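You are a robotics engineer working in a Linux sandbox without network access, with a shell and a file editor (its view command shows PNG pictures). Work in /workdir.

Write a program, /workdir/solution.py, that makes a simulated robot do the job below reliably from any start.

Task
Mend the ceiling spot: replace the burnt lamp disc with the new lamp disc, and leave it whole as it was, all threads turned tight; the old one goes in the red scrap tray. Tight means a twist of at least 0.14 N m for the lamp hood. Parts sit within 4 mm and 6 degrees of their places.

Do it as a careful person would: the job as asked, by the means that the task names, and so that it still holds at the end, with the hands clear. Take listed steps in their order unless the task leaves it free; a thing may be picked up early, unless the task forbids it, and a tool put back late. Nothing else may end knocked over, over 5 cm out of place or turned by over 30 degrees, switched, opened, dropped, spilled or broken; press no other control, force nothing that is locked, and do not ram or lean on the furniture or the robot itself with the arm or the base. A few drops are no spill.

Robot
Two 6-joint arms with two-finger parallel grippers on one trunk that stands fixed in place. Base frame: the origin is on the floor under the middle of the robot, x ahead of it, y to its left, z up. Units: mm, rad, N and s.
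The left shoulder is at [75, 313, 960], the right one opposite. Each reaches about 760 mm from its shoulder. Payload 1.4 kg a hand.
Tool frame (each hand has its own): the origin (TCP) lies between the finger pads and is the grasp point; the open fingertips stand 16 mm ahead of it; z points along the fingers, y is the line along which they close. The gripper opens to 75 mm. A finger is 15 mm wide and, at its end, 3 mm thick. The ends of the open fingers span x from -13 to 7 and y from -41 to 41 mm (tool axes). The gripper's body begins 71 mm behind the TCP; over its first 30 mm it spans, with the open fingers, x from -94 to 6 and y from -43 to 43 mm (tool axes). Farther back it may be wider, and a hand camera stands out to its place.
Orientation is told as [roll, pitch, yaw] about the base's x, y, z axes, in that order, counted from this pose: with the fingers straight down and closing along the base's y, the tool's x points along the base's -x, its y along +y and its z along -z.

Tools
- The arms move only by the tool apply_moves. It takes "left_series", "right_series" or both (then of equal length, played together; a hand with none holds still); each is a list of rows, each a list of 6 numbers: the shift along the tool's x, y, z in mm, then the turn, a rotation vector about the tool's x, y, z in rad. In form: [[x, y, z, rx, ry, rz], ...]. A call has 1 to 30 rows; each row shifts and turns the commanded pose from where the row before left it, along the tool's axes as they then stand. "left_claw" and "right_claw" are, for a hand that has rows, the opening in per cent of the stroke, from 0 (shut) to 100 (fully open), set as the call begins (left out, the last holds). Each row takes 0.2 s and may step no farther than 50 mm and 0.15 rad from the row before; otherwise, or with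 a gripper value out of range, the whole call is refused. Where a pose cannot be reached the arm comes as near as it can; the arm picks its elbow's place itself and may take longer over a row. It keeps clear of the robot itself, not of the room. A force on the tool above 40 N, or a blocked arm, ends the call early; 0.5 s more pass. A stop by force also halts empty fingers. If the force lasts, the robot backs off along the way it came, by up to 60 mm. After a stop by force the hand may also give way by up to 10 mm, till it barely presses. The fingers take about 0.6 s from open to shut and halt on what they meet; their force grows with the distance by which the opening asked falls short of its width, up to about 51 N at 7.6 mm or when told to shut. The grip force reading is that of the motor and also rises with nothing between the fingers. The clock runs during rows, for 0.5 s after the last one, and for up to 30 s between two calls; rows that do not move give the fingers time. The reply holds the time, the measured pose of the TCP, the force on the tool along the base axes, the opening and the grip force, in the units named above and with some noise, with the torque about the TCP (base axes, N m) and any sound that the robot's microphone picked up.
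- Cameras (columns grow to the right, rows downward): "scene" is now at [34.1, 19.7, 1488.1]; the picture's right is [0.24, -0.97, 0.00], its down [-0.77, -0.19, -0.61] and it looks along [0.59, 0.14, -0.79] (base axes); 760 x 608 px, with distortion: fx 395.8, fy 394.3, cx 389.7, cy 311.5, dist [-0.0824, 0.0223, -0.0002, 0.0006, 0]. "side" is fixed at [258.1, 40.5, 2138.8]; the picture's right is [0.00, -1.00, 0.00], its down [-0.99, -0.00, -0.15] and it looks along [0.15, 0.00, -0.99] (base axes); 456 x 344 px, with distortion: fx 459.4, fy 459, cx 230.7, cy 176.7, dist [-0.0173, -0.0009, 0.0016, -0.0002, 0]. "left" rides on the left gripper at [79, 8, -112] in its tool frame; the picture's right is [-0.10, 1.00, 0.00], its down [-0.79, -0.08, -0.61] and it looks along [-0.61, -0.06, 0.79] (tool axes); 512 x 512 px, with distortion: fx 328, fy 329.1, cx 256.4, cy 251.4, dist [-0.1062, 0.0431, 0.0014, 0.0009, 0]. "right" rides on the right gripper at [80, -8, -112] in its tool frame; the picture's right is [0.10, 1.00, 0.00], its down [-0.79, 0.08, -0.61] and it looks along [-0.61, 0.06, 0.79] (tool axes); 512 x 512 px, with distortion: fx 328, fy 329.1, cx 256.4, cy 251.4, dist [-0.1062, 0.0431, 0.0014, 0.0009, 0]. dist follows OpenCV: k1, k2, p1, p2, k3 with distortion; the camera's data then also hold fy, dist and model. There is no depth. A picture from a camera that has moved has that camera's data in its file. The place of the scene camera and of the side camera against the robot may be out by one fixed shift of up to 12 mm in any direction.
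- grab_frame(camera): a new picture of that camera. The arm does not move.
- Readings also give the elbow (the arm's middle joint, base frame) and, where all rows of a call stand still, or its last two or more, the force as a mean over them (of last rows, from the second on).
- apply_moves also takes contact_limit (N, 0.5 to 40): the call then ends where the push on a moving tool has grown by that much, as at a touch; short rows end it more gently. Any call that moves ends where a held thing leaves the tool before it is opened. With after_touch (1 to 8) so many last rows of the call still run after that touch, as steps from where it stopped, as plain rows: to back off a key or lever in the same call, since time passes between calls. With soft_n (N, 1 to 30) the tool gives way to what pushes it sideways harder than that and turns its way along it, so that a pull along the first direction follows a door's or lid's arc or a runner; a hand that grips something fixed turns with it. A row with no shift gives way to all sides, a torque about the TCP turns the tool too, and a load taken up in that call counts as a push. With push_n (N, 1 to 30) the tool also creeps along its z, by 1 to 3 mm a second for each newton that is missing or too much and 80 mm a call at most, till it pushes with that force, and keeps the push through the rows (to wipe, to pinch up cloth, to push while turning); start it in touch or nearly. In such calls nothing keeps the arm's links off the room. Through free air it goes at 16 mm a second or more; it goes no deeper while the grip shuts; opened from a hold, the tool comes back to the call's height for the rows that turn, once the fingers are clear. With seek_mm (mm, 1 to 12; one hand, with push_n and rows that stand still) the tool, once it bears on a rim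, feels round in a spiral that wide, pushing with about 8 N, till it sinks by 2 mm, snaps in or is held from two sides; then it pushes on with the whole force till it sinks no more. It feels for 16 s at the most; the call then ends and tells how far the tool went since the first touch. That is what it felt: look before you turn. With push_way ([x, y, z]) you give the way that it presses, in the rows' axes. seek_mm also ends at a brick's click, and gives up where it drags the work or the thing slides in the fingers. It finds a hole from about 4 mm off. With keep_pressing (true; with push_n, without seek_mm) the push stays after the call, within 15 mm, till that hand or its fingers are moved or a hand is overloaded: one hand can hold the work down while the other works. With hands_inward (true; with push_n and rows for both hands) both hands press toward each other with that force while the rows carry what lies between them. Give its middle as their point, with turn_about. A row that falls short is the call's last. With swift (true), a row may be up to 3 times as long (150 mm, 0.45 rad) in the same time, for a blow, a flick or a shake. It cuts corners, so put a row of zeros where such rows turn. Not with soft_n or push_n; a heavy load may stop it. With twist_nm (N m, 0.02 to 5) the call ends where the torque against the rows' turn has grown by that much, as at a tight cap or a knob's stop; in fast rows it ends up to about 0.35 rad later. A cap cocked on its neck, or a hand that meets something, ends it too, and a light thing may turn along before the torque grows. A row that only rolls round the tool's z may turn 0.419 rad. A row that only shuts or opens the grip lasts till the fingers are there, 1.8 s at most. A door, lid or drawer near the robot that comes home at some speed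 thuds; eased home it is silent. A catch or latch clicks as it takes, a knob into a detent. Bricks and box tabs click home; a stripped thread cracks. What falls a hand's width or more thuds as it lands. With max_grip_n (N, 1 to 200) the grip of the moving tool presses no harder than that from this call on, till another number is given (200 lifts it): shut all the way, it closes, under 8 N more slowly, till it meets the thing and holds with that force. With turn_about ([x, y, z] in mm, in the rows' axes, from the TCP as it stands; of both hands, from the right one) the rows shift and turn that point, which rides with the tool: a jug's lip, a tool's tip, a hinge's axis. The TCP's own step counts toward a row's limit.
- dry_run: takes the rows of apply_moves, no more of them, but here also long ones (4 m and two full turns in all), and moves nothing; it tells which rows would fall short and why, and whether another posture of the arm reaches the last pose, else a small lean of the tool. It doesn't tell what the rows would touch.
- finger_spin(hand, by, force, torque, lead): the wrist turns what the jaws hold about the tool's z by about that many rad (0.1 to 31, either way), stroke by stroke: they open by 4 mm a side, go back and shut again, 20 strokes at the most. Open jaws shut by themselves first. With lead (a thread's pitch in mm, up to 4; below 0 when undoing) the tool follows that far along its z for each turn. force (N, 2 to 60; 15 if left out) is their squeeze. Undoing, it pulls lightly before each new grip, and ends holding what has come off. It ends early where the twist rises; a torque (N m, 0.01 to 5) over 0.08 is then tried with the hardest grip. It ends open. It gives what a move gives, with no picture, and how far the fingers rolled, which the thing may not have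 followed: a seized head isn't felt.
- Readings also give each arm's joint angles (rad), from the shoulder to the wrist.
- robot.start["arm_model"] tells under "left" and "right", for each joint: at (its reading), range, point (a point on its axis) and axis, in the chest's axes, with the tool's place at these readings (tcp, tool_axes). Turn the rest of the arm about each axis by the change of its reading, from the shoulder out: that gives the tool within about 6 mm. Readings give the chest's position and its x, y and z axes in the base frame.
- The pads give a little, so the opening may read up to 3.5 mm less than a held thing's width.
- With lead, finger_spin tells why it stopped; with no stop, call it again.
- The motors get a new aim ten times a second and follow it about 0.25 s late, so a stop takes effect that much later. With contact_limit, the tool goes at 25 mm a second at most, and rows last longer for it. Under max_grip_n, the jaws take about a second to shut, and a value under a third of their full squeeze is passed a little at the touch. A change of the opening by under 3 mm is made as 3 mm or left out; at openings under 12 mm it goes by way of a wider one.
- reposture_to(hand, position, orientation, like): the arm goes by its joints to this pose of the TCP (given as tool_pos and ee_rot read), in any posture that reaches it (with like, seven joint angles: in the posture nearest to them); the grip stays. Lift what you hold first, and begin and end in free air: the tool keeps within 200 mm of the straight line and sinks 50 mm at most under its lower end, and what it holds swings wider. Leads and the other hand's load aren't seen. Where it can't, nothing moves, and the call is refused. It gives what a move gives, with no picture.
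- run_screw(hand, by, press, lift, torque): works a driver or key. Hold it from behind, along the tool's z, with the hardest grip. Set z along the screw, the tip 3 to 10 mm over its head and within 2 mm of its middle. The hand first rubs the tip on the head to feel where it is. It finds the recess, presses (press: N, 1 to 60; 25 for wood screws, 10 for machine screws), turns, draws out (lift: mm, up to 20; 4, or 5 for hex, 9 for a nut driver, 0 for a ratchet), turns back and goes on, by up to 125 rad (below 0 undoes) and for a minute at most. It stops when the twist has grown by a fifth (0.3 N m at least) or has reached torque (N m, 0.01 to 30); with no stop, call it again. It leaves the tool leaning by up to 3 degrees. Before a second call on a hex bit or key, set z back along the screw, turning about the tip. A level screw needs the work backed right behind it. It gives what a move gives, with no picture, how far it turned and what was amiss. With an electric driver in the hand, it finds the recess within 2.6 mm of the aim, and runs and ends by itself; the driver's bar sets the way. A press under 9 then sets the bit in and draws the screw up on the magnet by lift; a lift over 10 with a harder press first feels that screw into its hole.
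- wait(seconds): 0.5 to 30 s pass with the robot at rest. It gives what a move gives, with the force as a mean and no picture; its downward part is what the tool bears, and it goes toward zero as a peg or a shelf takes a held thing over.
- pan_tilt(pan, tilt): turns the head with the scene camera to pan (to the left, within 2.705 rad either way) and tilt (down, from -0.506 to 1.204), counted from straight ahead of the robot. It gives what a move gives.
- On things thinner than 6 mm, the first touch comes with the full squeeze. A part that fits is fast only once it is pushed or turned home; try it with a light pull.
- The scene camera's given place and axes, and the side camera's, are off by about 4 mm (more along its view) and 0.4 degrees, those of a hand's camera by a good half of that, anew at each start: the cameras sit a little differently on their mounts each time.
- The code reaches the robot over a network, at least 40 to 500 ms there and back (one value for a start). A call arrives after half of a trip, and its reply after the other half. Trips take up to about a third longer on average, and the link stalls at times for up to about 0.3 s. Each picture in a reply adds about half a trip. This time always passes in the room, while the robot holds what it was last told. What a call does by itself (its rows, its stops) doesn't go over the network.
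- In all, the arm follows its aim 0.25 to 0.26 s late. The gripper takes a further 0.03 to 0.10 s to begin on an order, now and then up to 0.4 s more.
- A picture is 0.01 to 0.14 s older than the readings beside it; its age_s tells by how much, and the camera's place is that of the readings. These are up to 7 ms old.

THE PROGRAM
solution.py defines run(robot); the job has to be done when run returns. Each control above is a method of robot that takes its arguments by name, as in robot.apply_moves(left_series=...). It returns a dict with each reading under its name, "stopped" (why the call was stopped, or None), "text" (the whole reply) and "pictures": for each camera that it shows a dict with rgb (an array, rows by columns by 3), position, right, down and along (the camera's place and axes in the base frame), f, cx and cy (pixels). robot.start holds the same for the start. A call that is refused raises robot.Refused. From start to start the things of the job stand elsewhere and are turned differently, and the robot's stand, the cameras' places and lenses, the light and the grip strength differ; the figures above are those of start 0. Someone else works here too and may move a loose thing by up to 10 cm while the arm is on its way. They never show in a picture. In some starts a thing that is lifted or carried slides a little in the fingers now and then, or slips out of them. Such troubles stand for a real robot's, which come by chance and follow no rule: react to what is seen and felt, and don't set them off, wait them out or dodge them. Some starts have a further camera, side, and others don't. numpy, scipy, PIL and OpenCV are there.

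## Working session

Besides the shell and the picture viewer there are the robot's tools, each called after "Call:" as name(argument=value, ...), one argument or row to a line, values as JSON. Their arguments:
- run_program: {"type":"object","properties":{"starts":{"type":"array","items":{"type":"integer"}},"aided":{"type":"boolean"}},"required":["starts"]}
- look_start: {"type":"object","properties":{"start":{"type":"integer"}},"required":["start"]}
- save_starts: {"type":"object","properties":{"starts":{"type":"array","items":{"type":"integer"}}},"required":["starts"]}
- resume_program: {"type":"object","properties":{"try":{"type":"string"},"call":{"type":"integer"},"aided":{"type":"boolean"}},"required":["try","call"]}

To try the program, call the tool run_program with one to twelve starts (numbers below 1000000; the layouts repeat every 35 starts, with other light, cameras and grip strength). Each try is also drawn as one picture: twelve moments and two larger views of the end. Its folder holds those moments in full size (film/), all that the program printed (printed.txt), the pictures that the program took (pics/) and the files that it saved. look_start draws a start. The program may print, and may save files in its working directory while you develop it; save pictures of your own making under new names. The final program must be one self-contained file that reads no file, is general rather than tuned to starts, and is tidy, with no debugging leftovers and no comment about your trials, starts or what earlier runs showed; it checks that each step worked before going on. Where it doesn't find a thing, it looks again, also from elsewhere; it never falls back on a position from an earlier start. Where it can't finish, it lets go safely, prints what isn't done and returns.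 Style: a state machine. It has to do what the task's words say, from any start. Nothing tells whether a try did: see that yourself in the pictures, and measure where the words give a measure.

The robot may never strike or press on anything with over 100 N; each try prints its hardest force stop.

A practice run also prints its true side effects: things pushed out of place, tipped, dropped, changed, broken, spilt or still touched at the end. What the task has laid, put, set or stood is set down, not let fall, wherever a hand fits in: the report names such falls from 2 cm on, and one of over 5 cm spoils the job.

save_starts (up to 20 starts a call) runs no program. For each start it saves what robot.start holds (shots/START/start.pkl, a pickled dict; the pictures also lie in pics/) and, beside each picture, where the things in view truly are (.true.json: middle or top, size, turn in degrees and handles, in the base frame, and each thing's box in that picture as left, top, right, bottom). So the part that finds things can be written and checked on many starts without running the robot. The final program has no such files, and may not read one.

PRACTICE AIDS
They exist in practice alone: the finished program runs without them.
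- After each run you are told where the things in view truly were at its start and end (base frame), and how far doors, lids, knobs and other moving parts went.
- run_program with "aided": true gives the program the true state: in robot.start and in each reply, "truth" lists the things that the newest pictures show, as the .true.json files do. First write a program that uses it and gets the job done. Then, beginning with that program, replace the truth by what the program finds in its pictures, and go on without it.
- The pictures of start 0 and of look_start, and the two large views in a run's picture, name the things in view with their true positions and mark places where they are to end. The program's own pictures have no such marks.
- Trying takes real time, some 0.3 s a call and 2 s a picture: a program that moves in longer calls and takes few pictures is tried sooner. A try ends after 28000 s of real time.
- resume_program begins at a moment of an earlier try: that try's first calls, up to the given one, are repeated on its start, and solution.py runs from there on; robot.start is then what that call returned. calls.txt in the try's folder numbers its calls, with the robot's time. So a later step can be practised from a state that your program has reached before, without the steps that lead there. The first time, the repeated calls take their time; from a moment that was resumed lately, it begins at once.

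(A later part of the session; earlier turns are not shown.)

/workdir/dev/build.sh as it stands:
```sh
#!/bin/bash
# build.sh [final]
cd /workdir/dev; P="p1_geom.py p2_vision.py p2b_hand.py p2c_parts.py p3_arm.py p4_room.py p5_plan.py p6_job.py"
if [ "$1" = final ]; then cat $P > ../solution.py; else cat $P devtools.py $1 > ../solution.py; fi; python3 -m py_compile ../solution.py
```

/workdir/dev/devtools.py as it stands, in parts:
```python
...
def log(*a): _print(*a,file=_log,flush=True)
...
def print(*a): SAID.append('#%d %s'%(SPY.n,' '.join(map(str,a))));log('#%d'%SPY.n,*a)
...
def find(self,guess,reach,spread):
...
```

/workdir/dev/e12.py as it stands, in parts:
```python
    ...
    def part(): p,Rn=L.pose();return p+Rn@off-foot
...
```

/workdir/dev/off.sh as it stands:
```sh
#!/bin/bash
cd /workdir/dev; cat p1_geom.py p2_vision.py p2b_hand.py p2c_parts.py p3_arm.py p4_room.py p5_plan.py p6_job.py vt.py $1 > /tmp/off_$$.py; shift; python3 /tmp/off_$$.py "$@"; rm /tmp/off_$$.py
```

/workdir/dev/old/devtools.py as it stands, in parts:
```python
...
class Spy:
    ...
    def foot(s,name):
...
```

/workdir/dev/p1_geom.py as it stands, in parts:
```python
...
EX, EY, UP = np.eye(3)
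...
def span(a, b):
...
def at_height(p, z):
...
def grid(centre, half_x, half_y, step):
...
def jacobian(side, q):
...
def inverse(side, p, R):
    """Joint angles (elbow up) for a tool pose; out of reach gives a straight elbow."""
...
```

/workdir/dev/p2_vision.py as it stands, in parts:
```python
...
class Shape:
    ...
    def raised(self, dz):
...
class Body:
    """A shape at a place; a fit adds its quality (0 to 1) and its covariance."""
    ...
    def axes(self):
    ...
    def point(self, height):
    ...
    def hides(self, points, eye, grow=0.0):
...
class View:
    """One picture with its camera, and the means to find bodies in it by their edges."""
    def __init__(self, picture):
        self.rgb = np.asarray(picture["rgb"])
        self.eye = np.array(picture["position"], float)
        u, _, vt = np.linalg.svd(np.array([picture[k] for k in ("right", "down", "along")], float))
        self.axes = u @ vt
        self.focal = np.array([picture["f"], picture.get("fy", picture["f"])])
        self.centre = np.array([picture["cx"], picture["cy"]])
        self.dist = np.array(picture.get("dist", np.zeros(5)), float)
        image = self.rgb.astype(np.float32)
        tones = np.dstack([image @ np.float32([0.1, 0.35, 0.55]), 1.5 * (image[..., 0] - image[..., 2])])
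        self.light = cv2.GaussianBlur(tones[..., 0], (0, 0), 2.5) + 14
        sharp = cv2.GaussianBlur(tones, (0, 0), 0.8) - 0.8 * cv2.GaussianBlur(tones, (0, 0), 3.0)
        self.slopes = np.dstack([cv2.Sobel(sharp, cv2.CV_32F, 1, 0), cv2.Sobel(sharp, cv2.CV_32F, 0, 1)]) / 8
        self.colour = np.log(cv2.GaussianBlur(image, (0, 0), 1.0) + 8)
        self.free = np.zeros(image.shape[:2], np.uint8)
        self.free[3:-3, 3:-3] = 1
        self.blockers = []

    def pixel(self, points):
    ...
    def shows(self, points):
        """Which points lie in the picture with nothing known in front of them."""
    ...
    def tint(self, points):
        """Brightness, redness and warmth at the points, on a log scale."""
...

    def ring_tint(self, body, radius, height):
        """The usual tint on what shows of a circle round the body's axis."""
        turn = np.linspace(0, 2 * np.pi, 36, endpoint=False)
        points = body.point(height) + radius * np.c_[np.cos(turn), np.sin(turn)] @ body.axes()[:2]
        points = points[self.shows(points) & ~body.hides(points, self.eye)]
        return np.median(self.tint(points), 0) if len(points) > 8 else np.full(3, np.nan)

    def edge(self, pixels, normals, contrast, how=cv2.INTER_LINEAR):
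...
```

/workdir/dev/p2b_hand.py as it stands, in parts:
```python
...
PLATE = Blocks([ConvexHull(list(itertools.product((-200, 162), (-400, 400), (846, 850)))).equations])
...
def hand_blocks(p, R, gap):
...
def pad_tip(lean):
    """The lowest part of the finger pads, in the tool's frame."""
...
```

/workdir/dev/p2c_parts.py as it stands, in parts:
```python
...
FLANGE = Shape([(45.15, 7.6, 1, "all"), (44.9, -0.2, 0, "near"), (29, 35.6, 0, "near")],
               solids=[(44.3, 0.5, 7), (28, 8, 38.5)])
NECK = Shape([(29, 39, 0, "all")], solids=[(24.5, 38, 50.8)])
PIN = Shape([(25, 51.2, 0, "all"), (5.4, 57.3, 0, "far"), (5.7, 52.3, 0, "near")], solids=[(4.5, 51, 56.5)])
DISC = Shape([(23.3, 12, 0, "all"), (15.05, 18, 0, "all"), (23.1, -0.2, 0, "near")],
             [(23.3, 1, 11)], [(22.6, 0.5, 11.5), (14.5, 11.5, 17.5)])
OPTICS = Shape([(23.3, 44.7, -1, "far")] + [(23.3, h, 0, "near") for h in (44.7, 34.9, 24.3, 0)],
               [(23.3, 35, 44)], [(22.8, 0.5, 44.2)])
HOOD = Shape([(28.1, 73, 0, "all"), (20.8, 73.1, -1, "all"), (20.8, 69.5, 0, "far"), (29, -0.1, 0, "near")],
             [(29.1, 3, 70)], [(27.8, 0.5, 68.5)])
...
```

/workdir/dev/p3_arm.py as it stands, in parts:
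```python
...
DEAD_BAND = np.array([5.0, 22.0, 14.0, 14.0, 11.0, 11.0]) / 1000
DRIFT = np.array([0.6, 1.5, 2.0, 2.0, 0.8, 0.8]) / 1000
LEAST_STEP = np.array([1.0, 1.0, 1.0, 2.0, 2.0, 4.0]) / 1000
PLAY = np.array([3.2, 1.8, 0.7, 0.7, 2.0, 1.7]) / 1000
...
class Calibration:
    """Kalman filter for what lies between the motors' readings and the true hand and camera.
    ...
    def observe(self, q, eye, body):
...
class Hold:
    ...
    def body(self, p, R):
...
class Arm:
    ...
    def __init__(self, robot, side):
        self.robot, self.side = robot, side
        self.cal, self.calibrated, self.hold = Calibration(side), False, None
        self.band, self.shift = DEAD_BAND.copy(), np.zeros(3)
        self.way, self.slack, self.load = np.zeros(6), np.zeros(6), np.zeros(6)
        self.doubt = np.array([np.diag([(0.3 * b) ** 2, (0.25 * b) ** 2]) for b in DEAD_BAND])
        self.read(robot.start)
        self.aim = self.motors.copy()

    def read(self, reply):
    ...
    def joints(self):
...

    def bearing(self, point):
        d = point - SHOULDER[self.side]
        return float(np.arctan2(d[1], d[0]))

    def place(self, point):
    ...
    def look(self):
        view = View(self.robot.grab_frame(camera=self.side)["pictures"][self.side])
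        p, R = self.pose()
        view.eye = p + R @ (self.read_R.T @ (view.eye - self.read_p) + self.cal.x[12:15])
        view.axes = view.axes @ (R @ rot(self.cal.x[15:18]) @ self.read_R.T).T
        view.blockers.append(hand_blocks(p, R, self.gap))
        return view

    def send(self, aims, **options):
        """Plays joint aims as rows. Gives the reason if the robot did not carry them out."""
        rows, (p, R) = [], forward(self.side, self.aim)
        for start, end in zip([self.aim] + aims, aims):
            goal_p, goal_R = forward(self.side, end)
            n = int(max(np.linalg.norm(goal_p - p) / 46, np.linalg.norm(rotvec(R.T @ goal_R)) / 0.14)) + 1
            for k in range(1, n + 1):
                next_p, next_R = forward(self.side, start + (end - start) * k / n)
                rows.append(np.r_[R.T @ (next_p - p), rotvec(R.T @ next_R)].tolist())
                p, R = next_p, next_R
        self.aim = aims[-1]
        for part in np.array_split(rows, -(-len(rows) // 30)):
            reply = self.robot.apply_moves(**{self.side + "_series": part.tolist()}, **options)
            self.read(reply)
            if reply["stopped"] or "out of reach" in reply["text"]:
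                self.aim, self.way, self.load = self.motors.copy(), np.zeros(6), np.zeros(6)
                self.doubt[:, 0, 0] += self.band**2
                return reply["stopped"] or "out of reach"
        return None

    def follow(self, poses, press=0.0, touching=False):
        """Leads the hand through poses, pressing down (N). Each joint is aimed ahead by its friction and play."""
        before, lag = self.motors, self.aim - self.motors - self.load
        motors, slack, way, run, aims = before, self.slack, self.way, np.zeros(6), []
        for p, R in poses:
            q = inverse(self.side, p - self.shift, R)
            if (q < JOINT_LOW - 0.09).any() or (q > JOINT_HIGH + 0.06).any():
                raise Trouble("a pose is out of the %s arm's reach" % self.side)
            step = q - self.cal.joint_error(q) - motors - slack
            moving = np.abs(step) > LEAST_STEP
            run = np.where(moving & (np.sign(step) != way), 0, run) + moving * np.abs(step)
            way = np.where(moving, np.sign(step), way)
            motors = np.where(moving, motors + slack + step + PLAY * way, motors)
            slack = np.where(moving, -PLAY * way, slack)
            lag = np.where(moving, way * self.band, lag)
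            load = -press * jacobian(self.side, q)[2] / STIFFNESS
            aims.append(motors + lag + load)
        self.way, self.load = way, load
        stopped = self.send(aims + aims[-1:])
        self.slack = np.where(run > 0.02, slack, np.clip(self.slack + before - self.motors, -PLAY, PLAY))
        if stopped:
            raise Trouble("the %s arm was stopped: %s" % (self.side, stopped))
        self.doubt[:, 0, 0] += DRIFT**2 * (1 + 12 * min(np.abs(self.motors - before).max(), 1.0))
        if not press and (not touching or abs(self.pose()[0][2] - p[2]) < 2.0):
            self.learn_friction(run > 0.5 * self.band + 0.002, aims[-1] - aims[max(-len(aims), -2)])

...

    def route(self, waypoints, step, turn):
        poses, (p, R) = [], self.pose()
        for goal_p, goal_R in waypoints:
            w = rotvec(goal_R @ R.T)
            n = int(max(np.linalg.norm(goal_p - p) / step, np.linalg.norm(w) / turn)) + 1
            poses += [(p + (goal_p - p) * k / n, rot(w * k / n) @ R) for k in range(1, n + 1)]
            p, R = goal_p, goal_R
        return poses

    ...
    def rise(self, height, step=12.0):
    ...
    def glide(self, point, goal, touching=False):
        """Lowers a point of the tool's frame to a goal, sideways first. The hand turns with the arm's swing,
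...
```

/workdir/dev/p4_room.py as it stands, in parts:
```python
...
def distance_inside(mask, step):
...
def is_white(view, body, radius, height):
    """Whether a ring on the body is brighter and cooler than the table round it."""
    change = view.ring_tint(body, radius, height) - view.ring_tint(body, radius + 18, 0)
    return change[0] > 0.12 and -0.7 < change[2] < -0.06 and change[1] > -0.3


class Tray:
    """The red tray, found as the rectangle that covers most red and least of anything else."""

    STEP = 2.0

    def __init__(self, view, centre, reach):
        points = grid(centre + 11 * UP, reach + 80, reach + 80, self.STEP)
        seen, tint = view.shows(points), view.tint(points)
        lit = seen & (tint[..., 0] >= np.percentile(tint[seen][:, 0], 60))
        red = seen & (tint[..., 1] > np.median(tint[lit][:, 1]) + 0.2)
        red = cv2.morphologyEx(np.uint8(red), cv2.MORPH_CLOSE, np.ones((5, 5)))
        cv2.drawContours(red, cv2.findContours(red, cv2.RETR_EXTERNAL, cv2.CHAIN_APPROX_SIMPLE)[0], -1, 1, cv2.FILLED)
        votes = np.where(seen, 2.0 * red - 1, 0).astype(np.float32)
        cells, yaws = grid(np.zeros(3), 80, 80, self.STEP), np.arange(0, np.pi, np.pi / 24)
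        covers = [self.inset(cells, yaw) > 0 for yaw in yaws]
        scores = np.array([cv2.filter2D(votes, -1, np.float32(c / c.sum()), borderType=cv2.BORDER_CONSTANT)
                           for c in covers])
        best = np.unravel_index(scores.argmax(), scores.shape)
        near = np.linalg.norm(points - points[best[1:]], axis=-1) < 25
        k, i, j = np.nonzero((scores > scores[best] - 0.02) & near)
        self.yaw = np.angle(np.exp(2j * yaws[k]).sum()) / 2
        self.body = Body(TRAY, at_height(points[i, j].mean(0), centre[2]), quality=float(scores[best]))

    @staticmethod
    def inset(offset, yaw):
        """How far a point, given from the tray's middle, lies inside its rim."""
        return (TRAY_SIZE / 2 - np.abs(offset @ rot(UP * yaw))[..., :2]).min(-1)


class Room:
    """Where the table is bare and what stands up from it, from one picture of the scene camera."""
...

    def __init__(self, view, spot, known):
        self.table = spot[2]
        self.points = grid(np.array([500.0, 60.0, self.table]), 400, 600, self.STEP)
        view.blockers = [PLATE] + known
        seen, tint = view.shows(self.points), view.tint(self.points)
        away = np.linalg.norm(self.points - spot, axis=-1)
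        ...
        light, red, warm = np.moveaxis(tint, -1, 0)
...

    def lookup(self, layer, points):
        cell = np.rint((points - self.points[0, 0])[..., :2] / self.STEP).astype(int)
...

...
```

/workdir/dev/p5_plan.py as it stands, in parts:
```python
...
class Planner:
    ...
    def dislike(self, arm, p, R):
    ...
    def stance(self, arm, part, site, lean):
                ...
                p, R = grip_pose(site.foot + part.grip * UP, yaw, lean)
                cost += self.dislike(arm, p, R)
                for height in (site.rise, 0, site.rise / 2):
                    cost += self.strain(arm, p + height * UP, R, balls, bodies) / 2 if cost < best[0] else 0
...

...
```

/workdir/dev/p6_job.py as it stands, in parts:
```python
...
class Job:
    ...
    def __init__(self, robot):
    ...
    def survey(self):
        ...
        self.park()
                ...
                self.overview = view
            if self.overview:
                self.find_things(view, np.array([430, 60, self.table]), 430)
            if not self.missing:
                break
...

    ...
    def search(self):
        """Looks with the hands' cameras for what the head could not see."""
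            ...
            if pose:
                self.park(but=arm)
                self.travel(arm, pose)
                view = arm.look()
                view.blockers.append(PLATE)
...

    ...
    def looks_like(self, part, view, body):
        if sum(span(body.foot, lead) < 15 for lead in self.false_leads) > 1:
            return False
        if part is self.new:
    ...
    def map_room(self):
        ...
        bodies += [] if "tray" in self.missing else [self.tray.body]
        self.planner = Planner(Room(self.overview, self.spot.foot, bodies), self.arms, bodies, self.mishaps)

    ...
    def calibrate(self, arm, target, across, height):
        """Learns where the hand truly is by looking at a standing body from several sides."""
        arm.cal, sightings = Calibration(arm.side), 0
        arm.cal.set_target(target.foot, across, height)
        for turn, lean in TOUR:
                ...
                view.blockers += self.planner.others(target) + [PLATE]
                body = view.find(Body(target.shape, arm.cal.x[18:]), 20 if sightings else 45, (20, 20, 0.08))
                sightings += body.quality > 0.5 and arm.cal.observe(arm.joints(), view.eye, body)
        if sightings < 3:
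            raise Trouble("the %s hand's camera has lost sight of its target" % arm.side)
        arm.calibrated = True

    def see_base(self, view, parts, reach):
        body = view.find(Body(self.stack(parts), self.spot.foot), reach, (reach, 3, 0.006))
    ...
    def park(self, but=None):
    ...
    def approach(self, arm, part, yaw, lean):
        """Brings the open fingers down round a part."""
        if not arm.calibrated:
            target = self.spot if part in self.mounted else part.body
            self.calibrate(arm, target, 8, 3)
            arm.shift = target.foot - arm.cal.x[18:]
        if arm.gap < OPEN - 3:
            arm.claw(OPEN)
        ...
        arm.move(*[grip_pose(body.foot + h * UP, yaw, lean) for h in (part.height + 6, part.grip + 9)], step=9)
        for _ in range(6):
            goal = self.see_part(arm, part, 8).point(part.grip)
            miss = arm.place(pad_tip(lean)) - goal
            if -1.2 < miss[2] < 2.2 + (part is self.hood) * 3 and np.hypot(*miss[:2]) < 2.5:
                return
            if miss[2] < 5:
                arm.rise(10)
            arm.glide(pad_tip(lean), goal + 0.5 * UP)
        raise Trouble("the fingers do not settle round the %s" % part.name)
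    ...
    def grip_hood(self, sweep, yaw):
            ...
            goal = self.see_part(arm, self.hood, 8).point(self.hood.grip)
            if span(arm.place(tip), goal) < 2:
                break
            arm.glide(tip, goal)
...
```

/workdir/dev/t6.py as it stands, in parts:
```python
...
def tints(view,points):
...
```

```bash
cd /workdir/dev; python3 - <<'EOF'
s=open('p3_arm.py').read()
s=s.replace("DRIFT = np.array([0.6, 1.5, 2.0, 2.0, 0.8, 0.8]) / 1000\n","DRIFT = np.r_[[0.06] * 3, [0.00025] * 3, 0.005 * DEAD_BAND]\n")
s=s.replace("        self.doubt = np.array([np.diag([(0.3 * b) ** 2, (0.25 * b) ** 2]) for b in DEAD_BAND])\n","        self.doubt = np.diag(np.r_[[1.5] * 3, [0.004] * 3, 0.25 * DEAD_BAND] ** 2)\n")
s=s.replace("                self.doubt[:, 0, 0] += self.band**2\n","                self.doubt += np.diag(100 * DRIFT**2)\n")
a=s.index("        self.doubt[:, 0, 0] += DRIFT");b=s.index("    def route(")
s=s[:a]+'''        self.doubt += np.diag(DRIFT**2 * (1 + 2 * press + 20 * min(np.abs(self.motors - before).max(), 1.0)))
        if not press and not touching:
            self.learn_friction(run > 0.5 * self.band + 0.002, aims[-1] - aims[max(-len(aims), -2)])

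    def learn_friction(self, ran, speed):
        """Kalman step, by the joints that ran, for where the commanded pose truly lies and how far they trail it."""
        to_joints = np.linalg.inv(jacobian(self.side, self.motors))
        scatter = 1.5**2 * to_joints[:, :3] @ to_joints[:, :3].T + np.diag((0.35 * DEAD_BAND) ** 2 + (0.1 * speed) ** 2)
        H = np.c_[to_joints, np.diag(self.way)][ran]
        gain = self.doubt @ H.T @ np.linalg.inv(H @ self.doubt @ H.T + scatter[np.ix_(ran, ran)])
        change = gain @ (self.aim - self.motors - self.way * self.band)[ran]
        self.aim = self.aim - to_joints @ change[:6]
        self.band = np.clip(self.band + change[6:], 0.4 * DEAD_BAND, 2 * DEAD_BAND)
        self.doubt = self.doubt - gain @ H @ self.doubt

'''+s[b:]
s=s.replace('''        view.blockers.append(hand_blocks(p, R, self.gap))
''','''        view.blockers.append(hand_blocks(p, R, self.gap))
        view.wood = self.wood
''')
s=s.replace("self.cal, self.calibrated, self.hold = Calibration(side), False, None","self.cal, self.calibrated, self.hold, self.wood = Calibration(side), False, None, None")
s=s.replace('''    def bearing(self''','''    def stretch(self, p, R):
        """How far (rad) the elbow is straighter than is good for small moves."""
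        return max(0.0, 1.25 - inverse(self.side, p - self.shift, R)[2])

    def bearing(self''')
open('p3_arm.py','w').write(s)

s=open('p2_vision.py').read()
s=s.replace("        self.blockers = []\n","        self.blockers, self.wood = [], None\n")
s=s.replace('''    def ring_tint(self, body, radius, height):
        """The usual tint on what shows of a circle round the body's axis."""
        turn = np.linspace(0, 2 * np.pi, 36, endpoint=False)
        points = body.point(height) + radius * np.c_[np.cos(turn), np.sin(turn)] @ body.axes()[:2]
        points = points[self.shows(points) & ~body.hides(points, self.eye)]
        return np.median(self.tint(points), 0) if len(points) > 8 else np.full(3, np.nan)
''','''    def ring(self, body, radius, height):
        """The points that show of a circle round the body's axis."""
        turn = np.linspace(0, 2 * np.pi, 36, endpoint=False)
        points = body.point(height) + radius * np.c_[np.cos(turn), np.sin(turn)] @ body.axes()[:2]
        return points[self.shows(points) & ~body.hides(points, self.eye)]

    def usual_tint(self, points):
        return np.median(self.tint(points), 0) if len(points) > 8 else np.full(3, np.nan)

    def table_tint(self, body):
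        """The tint of the table round a body that stands on it."""
        points = np.vstack([self.ring(body, radius, 0) for radius in (60, 75, 90, 105)])
        return self.usual_tint(points[points[:, 0] < body.foot[0] + 40])

    def is_wood(self, points):
        light, red, warm = np.moveaxis(self.tint(points) - self.wood, -1, 0)
        return (light > -0.8) & (light < 0.5) & (red > -0.09) & (red < 0.16) & (warm > -0.14) & (warm < 0.26)
''')
open('p2_vision.py','w').write(s)

s=open('p4_room.py').read()
s=s.replace("    change = view.ring_tint(body, radius, height) - view.ring_tint(body, radius + 18, 0)\n","    change = view.usual_tint(view.ring(body, radius, height)) - view.usual_tint(view.ring(body, radius + 18, 0))\n")
s=s.replace('''class Tray:''','''def on_table(view, body):
    """Whether there is mostly bare table round the body."""
    around = view.ring(body, body.shape.solids[0][0] + 12, 0)
    return len(around) > 8 and view.is_wood(around).mean() > 0.5


class Tray:''')
a=s.index("    def __init__(self, view, spot, known)");b=s.index("    def lookup")
s=s[:a]+'''    def __init__(self, view, table, known):
        self.table = table
        self.points = grid(np.array([500.0, 60.0, table]), 400, 600, self.STEP)
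        view.blockers = [PLATE] + known
        seen, wood = view.shows(self.points), view.is_wood(self.points)
        lit = view.tint(self.points)[..., 0] > view.wood[0] - 0.6
        self.bare = distance_inside(cv2.medianBlur(np.uint8(seen & wood), 3), self.STEP)
        tall = cv2.morphologyEx(np.uint8(seen & ~wood & lit), cv2.MORPH_OPEN, np.ones((3, 3)))
        tall = cv2.morphologyEx(tall, cv2.MORPH_CLOSE, np.ones((9, 9))) & (self.points[..., 0] > 215)
        outside = distance_inside(np.pad(1 - tall, 40, "edge"), self.STEP)[40:-40, 40:-40]
        self.depth = distance_inside(tall, self.STEP) - outside

'''+s[b:]
open('p4_room.py','w').write(s)

s=open('p5_plan.py').read()
s=s.replace("cost += self.dislike(arm, p, R)\n","cost += self.dislike(arm, p, R) + (4 if site.kind == \"base\" else 2) * arm.stretch(p, R) ** 2\n")
open('p5_plan.py','w').write(s)

s=open('p6_job.py').read()
s=s.replace("Room(self.overview, self.spot.foot, bodies)","Room(self.overview, self.table, bodies)")
s=s.replace('''            if self.overview:
                self.find_things''','''            if self.overview:
                view.wood = self.overview.table_tint(self.spot)
                self.find_things''')
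s=s.replace('''        if sum(span(body.foot, lead) < 15 for lead in self.false_leads) > 1:
            return False''','''        if sum(span(body.foot, lead) < 15 for lead in self.false_leads) > 1 or not on_table(view, body):
            return False''')
s=s.replace('''        arm.cal, sightings = Calibration(arm.side), 0
''','''        arm.cal, tints = Calibration(arm.side), []
''').replace('''20 if sightings else 45, (20, 20, 0.08))
                sightings += body.quality > 0.5 and arm.cal.observe(arm.joints(), view.eye, body)
        if sightings < 3:''','''20 if tints else 45, (20, 20, 0.08))
                if body.quality > 0.5 and arm.cal.observe(arm.joints(), view.eye, body):
                    tints.append(view.table_tint(body))
        if len(tints) < 3:''').replace("        arm.calibrated = True\n","        arm.calibrated, arm.wood = True, np.nanmedian(tints, 0)\n")
s=s.replace('''        if not arm.calibrated:
            target = self.spot if part in self.mounted else part.body
            self.calibrate(arm, target, 8, 3)
            arm.shift = target.foot - arm.cal.x[18:]
        if arm.gap''','''        self.enlist(arm, self.spot if part in self.mounted else part.body)
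        if arm.gap''')
s=s.replace('''    def see_base(self''','''    def enlist(self, arm, target):
        """Calibrates an arm that has not worked yet, so that it agrees with the other on where a body stands."""
        if not arm.calibrated:
            self.calibrate(arm, target, 8, 3)
            arm.shift = target.foot - arm.cal.x[18:]

    def see_base(self''')
s=s.replace('''                self.park(but=arm)
                self.travel''','''                self.park(but=arm)
                self.enlist(arm, self.spot)
                self.travel''')
s=s.replace('''            if -1.2 < miss[2] < 2.2 + (part is self.hood) * 3 and np.hypot(*miss[:2]) < 2.5:
                return
            if miss[2] < 5:
                arm.rise(10)
            arm.glide(pad_tip(lean), goal + 0.5 * UP)''','''            if abs(miss[2] - 0.5) < (5 if part is self.hood else 1.7) and np.hypot(*miss[:2]) < 2.5:
                return
            if miss[2] < 2.2:
                arm.rise(10)
            arm.glide(pad_tip(lean), goal + 0.7 * UP)''').replace("        for _ in range(6):\n            goal = self.see_part","        for _ in range(8):\n            goal = self.see_part")
s=s.replace("            if span(arm.place(tip), goal) < 2:\n","            if span(arm.place(tip), goal) < 3:\n")
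open('p6_job.py','w').write(s)
EOF
cat > t26.py <<'EOF'
import pickle,sys,glob,json,time
np.set_printoptions(precision=2,suppress=True,linewidth=200)
# survey test on parked scene pictures of earlier runs
for f in sorted(glob.glob('../runs/021_start*/scene.pkl')):
    d=pickle.load(open(f,'rb'));print(f, type(d), list(d)[:6] if isinstance(d,dict) else len(d));break
EOF
./off.sh t26.py; cat t7.py | head -40; ./build.sh
```

```text
../runs/021_start0/scene.pkl <class 'dict'> ['position', 'right', 'down', 'along', 'f', 'cx']
import time
SPOT=FLANGE+HOOD.raised(40.5)
for s in [0, 3, 5, 8, 11, 14, 17, 20, 25, 30, 32]+list(range(100,135)):
    if s<100: d=pickle.load(open(f'../runs/021_start{s}/scene.pkl','rb'));T={t['name']:t for t in d['truth']}
    else:
        import json
        d=pickle.load(open(f'../shots/{s-100}/start.pkl','rb'))['pictures']['scene'];T={t['name']:t for f in glob.glob(f'../shots/{s-100}/pics/*.true.json') for t in json.load(open(f))['things']}
    v=View(d);v.blockers=[PLATE]
    tr=lambda n:at_height(T[n].get('centre',T[n].get('top')),740)
    C=np.array([430,80,740.]);t0=time.time();f=lambda b,n:(int(span(b.foot,tr(n))),round(b.quality,2)) if b else None
    spot=v.search(SPOT,C,420,lambda v,b:is_white(v,b,38,7.6))
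    if spot:v.blockers.append(spot)
    disc=v.search(DISC,C,420,lambda v,b:is_white(v,b,19,12));T_=Tray(v,C,360)
    print(s,f(spot,'spot lamp base'),f(disc,'new lamp disc'),f(T_.body,'red scrap tray'),round(time.time()-t0,1),end=' | ' if s%2 else '\n')
```

```bash
cd /workdir/dev; ls ../runs/025_start3/pics | grep scene | tail -30 | head -8; cat > t26.py <<'EOF'
import pickle,sys,glob,json,time
np.set_printoptions(precision=2,suppress=True,linewidth=200)
SPOT=FLANGE+HOOD.raised(40.5);C=np.array([430,60,740.])
for s in [0, 3, 5, 8, 11, 14, 17, 20, 25, 30, 32]:
    d=pickle.load(open(f'../runs/021_start{s}/scene.pkl','rb'));T={t['name']:t for t in d['truth']}
    v=View(d);v.blockers=[PLATE]
    tr=lambda n:at_height(T[n].get('centre',T[n].get('top')),740);f=lambda b,n:(int(span(b.foot,tr(n))),round(b.quality,2)) if b else None
    spot=v.search(SPOT,C,430,lambda v,b:is_white(v,b,38,7.6));v.wood=v.table_tint(spot);v.blockers.append(spot)
    disc=v.search(DISC,C,430,lambda v,b:is_white(v,b,19,12) and on_table(v,b))
    true=Body(DISC,tr('new lamp disc'));ring=v.ring(true,34.6,0)
    if disc:v.blockers.append(disc)
    fake=v.search(DISC,C,430,lambda v,b:on_table(v,b));fo=v.search(OPTICS,C,430,lambda v,b:on_table(v,b));fh=v.search(HOOD,C,430,lambda v,b:on_table(v,b))
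    print(s,'wood',v.wood,f(disc,'new lamp disc'),len(ring),v.is_wood(ring).mean().round(2) if len(ring) else None,'fakes',[(b.foot[:2].round(),round(b.quality,2)) for b in(fake,fo,fh) if b and b.quality>.3])
f=sorted(glob.glob('../runs/025_start3/pics/*scene.json'))[-1];d=json.load(open(f));d['rgb']=cv2.imread(f[:-4]+'png')[...,::-1]
v=View(d);v.blockers=[PLATE];spot=v.search(FLANGE+NECK+PIN,C,430,lambda v,b:is_white(v,b,38,7.6));v.wood=v.table_tint(spot);v.blockers.append(spot)
for sh,p in((HOOD,(376,195)),(OPTICS,(440,28)),(DISC,(263,152))):v.blockers.append(v.find(Body(sh,(*p,740)),15,(8,3,.01)))
b=v.search(DISC,C,430,on_table);print(b.foot,b.quality)
EOF
./off.sh t26.py
```

```text
136_scene.json
136_scene.png
158_scene.json
158_scene.png
177_scene.json
177_scene.png
179_scene.json
179_scene.png
0 wood [5.01 0.1  0.19] (3, 0.63) 36 1.0 fakes [(array([327.,  21.]), 0.47), (array([322.,  24.]), 0.6), (array([459., 111.]), 0.5)]
3 wood [4.99 0.18 0.35] (5, 0.62) 36 0.97 fakes [(array([477., 121.]), 0.47), (array([259., 156.]), 0.48), (array([474., 136.]), 0.45)]
5 wood [5.03 0.19 0.33] (204, 0.42) 19 1.0 fakes [(array([196., 163.]), 0.61), (array([390., 219.]), 0.46), (array([536., 245.]), 0.53)]
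8 wood [5.13 0.14 0.28] (3, 0.6) 36 0.94 fakes [(array([458., 186.]), 0.41), (array([341., 141.]), 0.6), (array([547., 326.]), 0.51)]
11 wood [5.04 0.09 0.17] (6, 0.61) 25 1.0 fakes [(array([835.,  72.]), 0.48), (array([204., 199.]), 0.62), (array([294.,  99.]), 0.44)]
14 wood [5.2  0.14 0.23] (14, 0.64) 36 0.81 fakes [(array([409., 226.]), 0.49), (array([580., 141.]), 0.51), (array([685., 248.]), 0.6)]
17 wood [4.78 0.14 0.26] (8, 0.57) 36 1.0 fakes [(array([739., 402.]), 0.61), (array([710., 386.]), 0.59), (array([682., 372.]), 0.47)]
20 wood [5.08 0.13 0.25] (8, 0.59) 36 0.78 fakes [(array([462., 299.]), 0.37), (array([316., 268.]), 0.46), (array([463.,  79.]), 0.44)]
25 wood [5.11 0.19 0.37] (12, 0.58) 36 0.72 fakes [(array([173., 256.]), 0.69), (array([509.,  64.]), 0.56), (array([689., 178.]), 0.44)]
30 wood [4.79 0.11 0.24] (6, 0.67) 36 0.78 fakes [(array([ 491., -105.]), 0.48), (array([ 494., -103.]), 0.6), (array([664.,  96.]), 0.45)]
32 wood [4.92 0.15 0.32] (12, 0.7) 36 0.72 fakes [(array([172., 187.]), 0.72), (array([464., 323.]), 0.62), (array([596., 316.]), 0.39)]
[327.38  47.84 739.96] 0.6256379143196863
```

Call:
run_program(
  starts=[0,30,2,3,4,7],
  aided=true,
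)

```text
start 0: the program ran to its end; ended at 598 s after 322 calls; force stops 0; side effects: none; picture: runs/028_start0/film.png
truly, at the start (base frame, mm): spot lamp base middle [477.0, 114.0, 769.0], turned 31.0 degrees; new lamp disc middle [326.0, 23.0, 749.0], turned 172.0 degrees; frosted lens middle [477.0, 114.0, 830.0], turned 31.0 degrees; louvre middle [477.0, 114.0, 841.0], turned 31.0 degrees; lamp hood middle [477.0, 114.0, 817.0], turned 31.0 degrees; red scrap tray top [544.0, -148.0, 744.0], turned -45.0 degrees; press top middle [163.0, 530.0, 750.0], turned -45.0 degrees; riser pipe middle [110.0, 470.0, 770.0], turned -45.0 degrees; leaflet middle [183.0, 749.0, 873.0], turned -45.0 degrees; pump body middle [-13.0, 550.0, 769.0], turned -45.0 degrees; scrap tray middle [544.0, -148.0, 751.0], turned -45.0 degrees; leaflet middle [586.0, 344.0, 873.0], turned -52.0 degrees
truly, at the end (base frame, mm): spot lamp base middle [473.0, 113.0, 769.0], turned 23.0 degrees; new lamp disc middle [473.0, 113.0, 801.0], turned -177.0 degrees; frosted lens middle [474.0, 113.0, 830.0], turned 23.0 degrees; louvre middle [474.0, 113.0, 841.0], turned 24.0 degrees; lamp hood middle [473.0, 113.0, 817.0], turned 125.0 degrees; burnt lamp disc middle [544.0, -151.0, 753.0], turned 16.0 degrees; red scrap tray top [544.0, -148.0, 744.0], turned -45.0 degrees; riser pipe middle [110.0, 470.0, 770.0], turned -45.0 degrees; press top middle [163.0, 530.0, 750.0], turned -45.0 degrees; leaflet middle [586.0, 344.0, 873.0], turned -52.0 degrees; pump body middle [-13.0, 550.0, 769.0], turned -45.0 degrees; leaflet middle [183.0, 749.0, 873.0], turned -45.0 degrees; scrap tray middle [544.0, -148.0, 751.0], turned -45.0 degrees
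#322 Done: the new disc is in, the hood is tight and the burnt disc lies in the tray.
#322 end clock 598 pics 100 cpu 23

start 30: the program ran to its end; ended at 898 s after 482 calls; force stops 0; side effects: none; picture: runs/028_start30/film.png
truly, at the start (base frame, mm): spot lamp base middle [517.0, -108.0, 769.0], turned -81.0 degrees; new lamp disc middle [291.0, 271.0, 749.0], turned -130.0 degrees; frosted lens middle [517.0, -108.0, 830.0], turned -81.0 degrees; louvre middle [517.0, -108.0, 841.0], turned -81.0 degrees; lamp hood middle [517.0, -108.0, 817.0], turned -81.0 degrees; red scrap tray top [376.0, 67.0, 744.0], turned 56.0 degrees; scrap tray middle [376.0, 67.0, 751.0], turned 56.0 degrees; leaflet middle [594.0, 238.0, 873.0], turned -35.0 degrees
truly, at the end (base frame, mm): spot lamp base middle [516.0, -108.0, 769.0], turned -80.0 degrees; new lamp disc middle [516.0, -108.0, 801.0], turned -178.0 degrees; frosted lens middle [517.0, -108.0, 830.0], turned -125.0 degrees; louvre middle [517.0, -108.0, 841.0], turned -124.0 degrees; lamp hood middle [516.0, -108.0, 817.0], turned -3.0 degrees; burnt lamp disc middle [382.0, 67.0, 753.0], turned -87.0 degrees; red scrap tray top [376.0, 67.0, 744.0], turned 56.0 degrees; press top middle [162.0, 530.0, 750.0], turned -45.0 degrees; pump body middle [-13.0, 550.0, 769.0], turned -45.0 degrees; leaflet middle [183.0, 749.0, 873.0], turned -45.0 degrees; leaflet middle [594.0, 238.0, 873.0], turned -35.0 degrees; scrap tray middle [376.0, 67.0, 751.0], turned 56.0 degrees
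#200 Trouble in put_on: the reflector with lens and louvre sits crooked
#317 Trouble in put_on: the reflector with lens and louvre does not go on
#327 Trouble in put_aside: something is in the way of the reflector with lens and louvre
#337 Trouble in put_aside: something is in the way of the reflector with lens and louvre
#482 Done: the new disc is in, the hood is tight and the burnt disc lies in the tray.
#482 end clock 898 pics 157 cpu 34

start 2: the program ran to its end; ended at 722 s after 356 calls; force stops 0; side effects: none; picture: runs/028_start2/film.png
truly, at the start (base frame, mm): spot lamp base middle [437.0, -9.0, 769.0], turned -53.0 degrees; new lamp disc middle [433.0, 181.0, 749.0], turned -98.0 degrees; frosted lens middle [437.0, -9.0, 830.0], turned -53.0 degrees; louvre middle [437.0, -9.0, 841.0], turned -53.0 degrees; lamp hood middle [437.0, -9.0, 817.0], turned -53.0 degrees; red scrap tray top [583.0, 75.0, 744.0], turned 90.0 degrees; spout middle [170.0, 379.0, 754.0], turned -5.0 degrees; scrap tray middle [583.0, 75.0, 751.0], turned 90.0 degrees
truly, at the end (base frame, mm): spot lamp base middle [440.0, -7.0, 769.0], turned -57.0 degrees; new lamp disc middle [440.0, -7.0, 801.0], turned -127.0 degrees; reflector middle [358.0, 77.0, 752.0], turned -40.0 degrees; frosted lens middle [358.0, 76.0, 766.0], turned -37.0 degrees; louvre middle [359.0, 76.0, 777.0], turned -36.0 degrees; lamp hood middle [440.0, -7.0, 817.0], turned 66.0 degrees; burnt lamp disc middle [580.0, 73.0, 753.0], turned -24.0 degrees; red scrap tray top [583.0, 75.0, 744.0], turned 90.0 degrees; riser pipe middle [180.0, 470.0, 770.0], turned -45.0 degrees; spout middle [170.0, 379.0, 754.0], turned -5.0 degrees; press top middle [233.0,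 530.0, 750.0], turned -45.0 degrees; pump body middle [58.0, 550.0, 769.0], turned -45.0 degrees; leaflet middle [254.0, 749.0, 873.0], turned -45.0 degrees
#236 Trouble in put_on: the hood is not in the fingers as it should be
#356 Done: the new disc is in, the hood is tight and the burnt disc lies in the tray.
#356 end clock 721 pics 113 cpu 27

start 3: the program ran to its end; ended at 688 s after 373 calls; force stops 0; side effects: none; picture: runs/028_start3/film.png
truly, at the start (base frame, mm): spot lamp base middle [494.0, 135.0, 769.0], turned -108.0 degrees; new lamp disc middle [263.0, 152.0, 749.0], turned -41.0 degrees; frosted lens middle [494.0, 135.0, 830.0], turned -108.0 degrees; louvre middle [494.0, 135.0, 841.0], turned -108.0 degrees; lamp hood middle [494.0, 135.0, 817.0], turned -108.0 degrees; red scrap tray top [509.0, -113.0, 744.0], turned -45.0 degrees; riser pipe middle [74.0, 506.0, 770.0], turned -45.0 degrees; press top middle [127.0, 566.0, 750.0], turned -45.0 degrees; scrap tray middle [509.0, -113.0, 751.0], turned -45.0 degrees; leaflet middle [147.0, 784.0, 873.0], turned -45.0 degrees; pump body middle [-49.0, 586.0, 769.0], turned -45.0 degrees; leaflet middle [568.0, 346.0, 873.0], turned -45.0 degrees
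truly, at the end (base frame, mm): spot lamp base middle [495.0, 135.0, 769.0], turned -109.0 degrees; new lamp disc middle [495.0, 136.0, 801.0], turned -9.0 degrees; frosted lens middle [496.0, 136.0, 830.0], turned -109.0 degrees; louvre middle [496.0, 136.0, 841.0], turned -110.0 degrees; lamp hood middle [495.0, 135.0, 817.0], turned -3.0 degrees; burnt lamp disc middle [510.0, -109.0, 753.0], turned -115.0 degrees; red scrap tray top [509.0, -113.0, 744.0], turned -45.0 degrees; riser pipe middle [74.0, 506.0, 770.0], turned -45.0 degrees; press top middle [127.0, 566.0, 750.0], turned -45.0 degrees; leaflet middle [568.0, 346.0, 873.0], turned -45.0 degrees; scrap tray middle [509.0, -113.0, 751.0], turned -45.0 degrees; pump body middle [-49.0, 586.0, 769.0], turned -45.0 degrees; leaflet middle [147.0, 784.0, 873.0], turned -45.0 degrees
#373 Done: the new disc is in, the hood is tight and the burnt disc lies in the tray.
#373 end clock 688 pics 119 cpu 24

start 4: the program ran to its end; ended at 645 s after 288 calls; force stops 0; side effects: none; picture: runs/028_start4/film.png
truly, at the start (base frame, mm): spot lamp base middle [450.0, 38.0, 769.0], turned -68.0 degrees; new lamp disc middle [379.0, 173.0, 749.0], turned 132.0 degrees; frosted lens middle [450.0, 38.0, 830.0], turned -68.0 degrees; louvre middle [450.0, 38.0, 841.0], turned -68.0 degrees; lamp hood middle [450.0, 38.0, 817.0], turned -68.0 degrees; red scrap tray top [615.0, -78.0, 744.0], turned -45.0 degrees; spout middle [170.0, 450.0, 754.0], turned -5.0 degrees; leaflet middle [616.0, 371.0, 873.0], turned -34.0 degrees; scrap tray middle [615.0, -78.0, 751.0], turned -45.0 degrees
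truly, at the end (base frame, mm): 
#119 Trouble in take_off: the reflector with lens and louvre is not in the fingers as it should be
#126 Trouble in put_aside: the reflector with lens and louvre is not in the fingers as it should be
#133 Trouble in put_aside: the reflector with lens and louvre is not in the fingers as it should be
... 10 more
#284 Trouble in put_on: the reflector with lens and louvre is not where it was
#288 Not done: the reflector with lens and louvre is not in place; the hood is not in place; the hood is not tightened
#288 end clock 645 pics 88 cpu 31

start 7: the program ran to its end; ended at 616 s after 334 calls; force stops 0; side effects: none; picture: runs/028_start7/film.png
truly, at the start (base frame, mm): spot lamp base middle [541.0, 109.0, 769.0], turned -36.0 degrees; new lamp disc middle [437.0, 64.0, 749.0], turned 38.0 degrees; louvre middle [541.0, 109.0, 841.0], turned -36.0 degrees; lamp hood middle [541.0, 109.0, 817.0], turned -36.0 degrees; red scrap tray top [651.0, -42.0, 744.0], turned -45.0 degrees; spout middle [205.0, 486.0, 754.0], turned -5.0 degrees; leaflet middle [678.0, 319.0, 873.0], turned -25.0 degrees
truly, at the end (base frame, mm): spot lamp base middle [537.0, 111.0, 769.0], turned -36.0 degrees; new lamp disc middle [537.0, 112.0, 801.0], turned 41.0 degrees; louvre middle [537.0, 112.0, 841.0], turned -38.0 degrees; lamp hood middle [537.0, 111.0, 817.0], turned 58.0 degrees; burnt lamp disc middle [653.0, -39.0, 753.0], turned -36.0 degrees; red scrap tray top [651.0, -42.0, 744.0], turned -45.0 degrees; spout middle [205.0, 486.0, 754.0], turned -5.0 degrees; riser pipe middle [215.0, 576.0, 770.0], turned -45.0 degrees; press top middle [268.0, 637.0, 750.0], turned -45.0 degrees
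#334 Done: the new disc is in, the hood is tight and the burnt disc lies in the tray.
#334 end clock 615 pics 105 cpu 23
```

```bash
cd /workdir; cat > dev/lg.sh <<'EOF'
#!/bin/bash
# lg.sh run from to [exclude-regex]
python3 - "$@" <<'PY'
import sys,re
run,a,b=sys.argv[1],int(sys.argv[2]),int(sys.argv[3]);ex=sys.argv[4] if len(sys.argv)>4 else 'find_things|find_spot|tray__|claw'
n=0
for l in open('/workdir/runs/%s/log.txt'%run):
    m=re.match(r'\s*(?:==)?\s*[#!]?\s*[A-Za-z_]*\s*(\d+)',l)
    if m:n=int(m.group(1))
    if a<=n<=b and not re.search(ex,l):
        l=re.sub(r'\s+',' ',l.strip()).replace('-> None ','').replace('[ ','[').replace(' ]',']').replace('reflector with lens and louvre','optics');print(l[:170])
PY
EOF
chmod +x dev/lg.sh; dev/lg.sh 028_start2 186 262
```

```text
T 188 new disc 438 -8 801 y-120 t0
find 188 see_top r10 B[437.3 -10.6 796.3] ax[0.6 1.] q0.83 d [0.6 0.7 0.3]
find 188 see_base r6 B[437.4 -11. 744.4] ax[0.1 0.] q0.75 d [0.6 0.3 0.3]
measure_top 188 () -> (0.46 51.91 0.01)
== survey 188 t=387
== put_on 191 t=393
carry 191 (reflector table[505. -119. 744.] base[437. -11. 808.]) -> (0.00 right 0.26 0.39 0.65 base[437. -11. 808.])
find 193 see_part r22 B[506.9 -121.9 744.9] ax[-0. -0.] q0.87 d [1.8 -2.8 0.9]
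find 195 see_part r8 B[506.6 -121.3 744.4] ax[-0.1 -0.] q0.80 d [-0.3 0.6 0.4]
glide 196 approach z10.1 miss r1.1 t-1.1 z0.7
find 197 see_part r8 B[506.6 -121.6 744.6] ax[-0.1 -0.] q0.76 d [0.1 -0.3 0.5]
T 199 reflector 509 -117 752 y-67 t0 | frosted lens 509 -117 767 y-67 t0 | louvre 509 -117 777 y-67 t0
find 199 see_part r5 B[507.2 -121.9 744.4] ax[-0.2 0.1] q0.72 d [0.6 -0.3 0.3]
T 202 reflector 439 -9 841 y-52 t0 | frosted lens 439 -9 856 y-52 t0 | louvre 439 -9 866 y-52 t0
find 202 see_hold r10 B[437. -13.7 833.] ax[0.3 0.9] q0.77 d [-0.4 -0.4 0.4]
see_hold 202 -> [1.89 -0.11 20.17] [-26.15 0.18 -96.52] gap 46.2
find 202 see_base r22 B[436.8 -12.2 743.] ax[-0.3 0.2] q0.88 d [-0.6 -1.1 -1.1]
T 204 reflector 434 -3 841 y-52 t0 | frosted lens 434 -3 856 y-52 t0 | louvre 433 -2 866 y-52 t0
find 204 see_hold r10 B[432.2 -7.3 834.8] ax[0.2 0.9] q0.80 d [-0.6 -0.6 0.2]
see_hold 204 -> [2.6 -0.22 19.74] [-26.45 0.47 -96.44] gap 46.2
find 204 see_base r6 B[437.4 -11.6 744.4] ax[-0.2 -0.1] q0.86 d [0.6 0.5 0.4]
glide 205 slip_on z87.4 miss r-0.7 t0.1 z-3.3
T 206 reflector 437 -4 830 y-53 t1 | frosted lens 437 -4 845 y-53 t1 | louvre 437 -4 855 y-53 t1
find 206 see_hold r10 B[435.3 -8.6 823.9] ax[0.2 1.2] q0.80 d [0.9 0.6 -0.2]
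see_hold 206 -> [1.64 -0.24 20.25] [-26.23 0.65 -96.5] gap 46.2
find 206 see_base r6 B[437.5 -11. 744.5] ax[-0.3 -0.1] q0.89 d [0.1 0.6 0.4]
glide 207 slip_on z79.0 miss r-1.0 t0.7 z-1.2
T 208 reflector 437 -7 824 y-53 t1 | frosted lens 437 -7 839 y-53 t1 | louvre 437 -6 849 y-53 t1
find 208 see_hold r10 B[435. -11.4 817.8] ax[0.7 1.4] q0.84 d [-0.6 -0.9 0.]
see_hold 208 -> [2.64 -0.54 19.97] [-26.48 0.53 -96.43] gap 46.2
find 208 see_base r6 B[437.4 -11.4 744.4] ax[-0.2 -0.] q0.90 d [-0.1 -0.4 0.3]
glide 209 slip_on z66.9 miss r-0.7 t-0.8 z2.3
slip_on 209 (right (0 0)) -> True foot [-0.17 -1.03 65.14] F[-0.6 0.4 3.2]
T 212 new disc 438 -7 801 y-121 t0 | reflector 439 -8 816 y-53 t0 | frosted lens 439 -7 830 y-53 t0 | louvre 439 -7 841 y-53 t0
find 212 see_top r10 B[438.2 -11.5 809.3] ax[-1.1 -0.4] q0.79 d [0.8 -0.1 1.2]
find 212 see_base r6 B[437.2 -11.6 744.3] ax[0.1 0.1] q0.83 d [-0.2 -0.2 0.3]
measure_top 212 () -> (0.96 64.95 0.01)
== survey 212 t=427
== put_on 215 t=432
carry 215 (hood table[352. 77. 744.] base[437. -12. 789.]) -> (0.00 right 0.26 0.91 0.65 base[437. -12. 789.])
find 217 see_part r22 B[351.6 79.9 744.9] ax[0. -0.] q0.71 d [-0.6 2.5 0.8]
find 219 see_part r8 B[351.1 80.5 745.] ax[0.1 -0.2] q0.76 d [-0.5 0.5 1.]
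glide 220 approach z45.7 miss r-0.2 t-0.6 z0.0
find 221 see_part r8 B[351.2 80.5 745.4] ax[0. -0.2] q0.77 d [0.1 0. 1.3]
T 223 hood 352 82 777 y71 t0
find 223 see_part r5 B[351.8 79.9 745.4] ax[0.1 -0.1] q0.67 d [0.6 -0.6 1.3]
T 226 hood 437 -5 904 y57 t0
find 226 see_hold r10 B[436.7 -9.1 870.5] ax[0.6 -0.4] q0.65 d [0.1 0.2 -0.1]
see_hold 226 -> [11.09 -0.64 54.15] [-25.74 -0.07 -96.63] gap 57.1
find 226 see_base r22 B[437.5 -12.2 743.2] ax[0.6 0.1] q0.67 d [0.3 -0.6 -0.8]
T 228 hood 434 -2 904 y57 t0
find 228 see_hold r10 B[433.2 -6.2 872.2] ax[0.5 0.1] q0.63 d [-0.3 0.3 -0.1]
see_hold 228 -> [11.18 -0.43 54.21] [-25.68 0.06 -96.65] gap 57.1
find 228 see_base r6 B[438. -11.7 744.6] ax[0.5 0.2] q0.67 d [0.5 0.6 0.5]
glide 229 slip_on z126.6 miss r-3.9 t0.3 z-4.2
T 230 hood 434 -7 893 y56 t1
find 230 see_hold r10 B[433.3 -10.8 862.2] ax[1.5 0.9] q0.62 d [-0. 0.1 -0.2]
see_hold 230 -> [11.25 -0.45 54.32] [-25.66 0.01 -96.65] gap 57.1
find 230 see_base r6 B[438.3 -11.2 745.9] ax[0.1 0.1] q0.74 d [0.3 0.5 1.8]
glide 231 slip_on z119.4 miss r-3.7 t0.3 z-4.5
T 232 hood 436 -8 886 y56 t2
find 232 see_hold r10 B[435.4 -11.9 851.3] ax[3.7 3.1] q0.60 d [0.6 0.7 -3.6]
see_hold 232 -> [11.48 -0.48 54.75] [-25.52 -0.03 -96.69] gap 57.1
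find 232 see_base r6 B[437.1 -11.6 743.7] ax[-0.2 0.1] q0.72 d [-1.2 -0.5 -0.4]
glide 233 slip_on z100.7 miss r-1.8 t-0.4 z-5.5
T 234 new disc 438 -8 801 y-121 t0 | reflector 438 -8 816 y-55 t0 | frosted lens 437 -9 830 y-55 t0 | louvre 436 -9 841 y-55 t0 | hood 437 -8 867 y55 t2
find 234 see_hold r10 B[435.9 -12.3 835.4] ax[2.6 2.1] q0.71 d [0.2 0.6 0.2]
see_hold 234 -> [10.92 -0.05 54.64] [-25.17 -0.22 -96.78] gap 57.1
find 234 see_base r6 B[437.5 -11.1 744.6] ax[0. 0.] q0.76 d [0.4 0.5 0.5]
glide 235 slip_on z80.6 miss r-5.4 t0.0 z-4.2
T 236 base 438 -7 769 y-52 t0 | new disc 439 -7 801 y-121 t0 | reflector 440 -6 816 y-54 t0 | frosted lens 439 -7 830 y-49 t0 | louvre 439 -8 841 y-49 t0 | hood 437 -9 85
find 236 see_hold r10 B[430.1 -15.6 814.3] ax[5. 3.3] q0.44 d [-3.1 -1.2 -2.1]
see_hold 236 TROUBLE the hood is not in the fingers as it should be
slip_on 236 TROUBLE the hood is not in the fingers as it should be
#236 Trouble in put_on: the hood is not in the fingers as it should be
== recover 236 t=464
== survey 238 t=470
T 241 new disc 438 -8 801 y-121 t0 | reflector 280 -295 940 y-91 t8 | frosted lens 282 -295 954 y-86 t7 | louvre 282 -295 965 y-86 t7 | hood 275 -296 989 y19 t14
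== put_aside 241 t=475
T 243 reflector 355 88 754 y-38 t6 | frosted lens 356 88 769 y-33 t6 | louvre 356 88 779 y-33 t6 | hood 352 84 802 y72 t12
find 243 see_hold r10 B[357.4 90. 763.9] ax[-0.9 -0.3] q0.49 d [6.4 9.1 -0.8]
see_hold 243 -> [0.3 0.35 58.1] [-23.23 0.28 -97.27] gap 57.0
glide 245 touch_down z1.6 miss r-1.4 t0.2 z0.2
glide 246 touch_down z-1.9 miss r-1.5 t0.2 z3.4
touch_down 246 [-1.02 -1.05 -2.63] F[0.1 -1. 6.4]
== survey 248 t=490
T 251 reflector 350 82 752 y-43 t0 | frosted lens 351 82 766 y-40 t0 | louvre 351 83 777 y-40 t0 | hood 350 83 776 y75 t0
== put_on 251 t=495
carry 251 (hood table[351. 80. 744.] base[437. -11. 789.]) -> (0.04 left 0.26 -0.65 -0.69 base[437. -11. 789.])
find 253 see_part r22 B[352.3 82.7 744.1] ax[0.3 -0.1] q0.64 d [1.7 3.1 0.]
find 255 see_part r8 B[350.7 80.4 744.7] ax[0.4 -0.] q0.68 d [-1.7 -2.2 0.6]
glide 256 approach z45.4 miss r-2.1 t-0.3 z-1.6
find 257 see_part r8 B[350.6 80.2 744.9] ax[0.4 -0.] q0.66 d [-0.1 -0.2 0.8]
T 259 hood 350 83 777 y75 t0
find 259 see_part r5 B[350.3 80.1 745.] ax[0.4 -0.] q0.68 d [-0.3 -0.1 0.9]
T 262 reflector 358 77 752 y-40 t0 | frosted lens 358 76 766 y-37 t0 | louvre 359 76 777 y-36 t0 | hood 435 -6 904 y74 t0
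find 262 see_hold r10 B[435. -9. 871.8] ax[1.1 -0.7] q0.65 d [-0.4 -0.1 0.]
see_hold 262 -> [9.32 -0.39 53.37] [-25.35 0.36 -96.73] gap 57.3
find 262 see_base r22 B[438.4 -10.9 744.] ax[0.1 0.1] q0.67 d [0.9 0. -0.]
```

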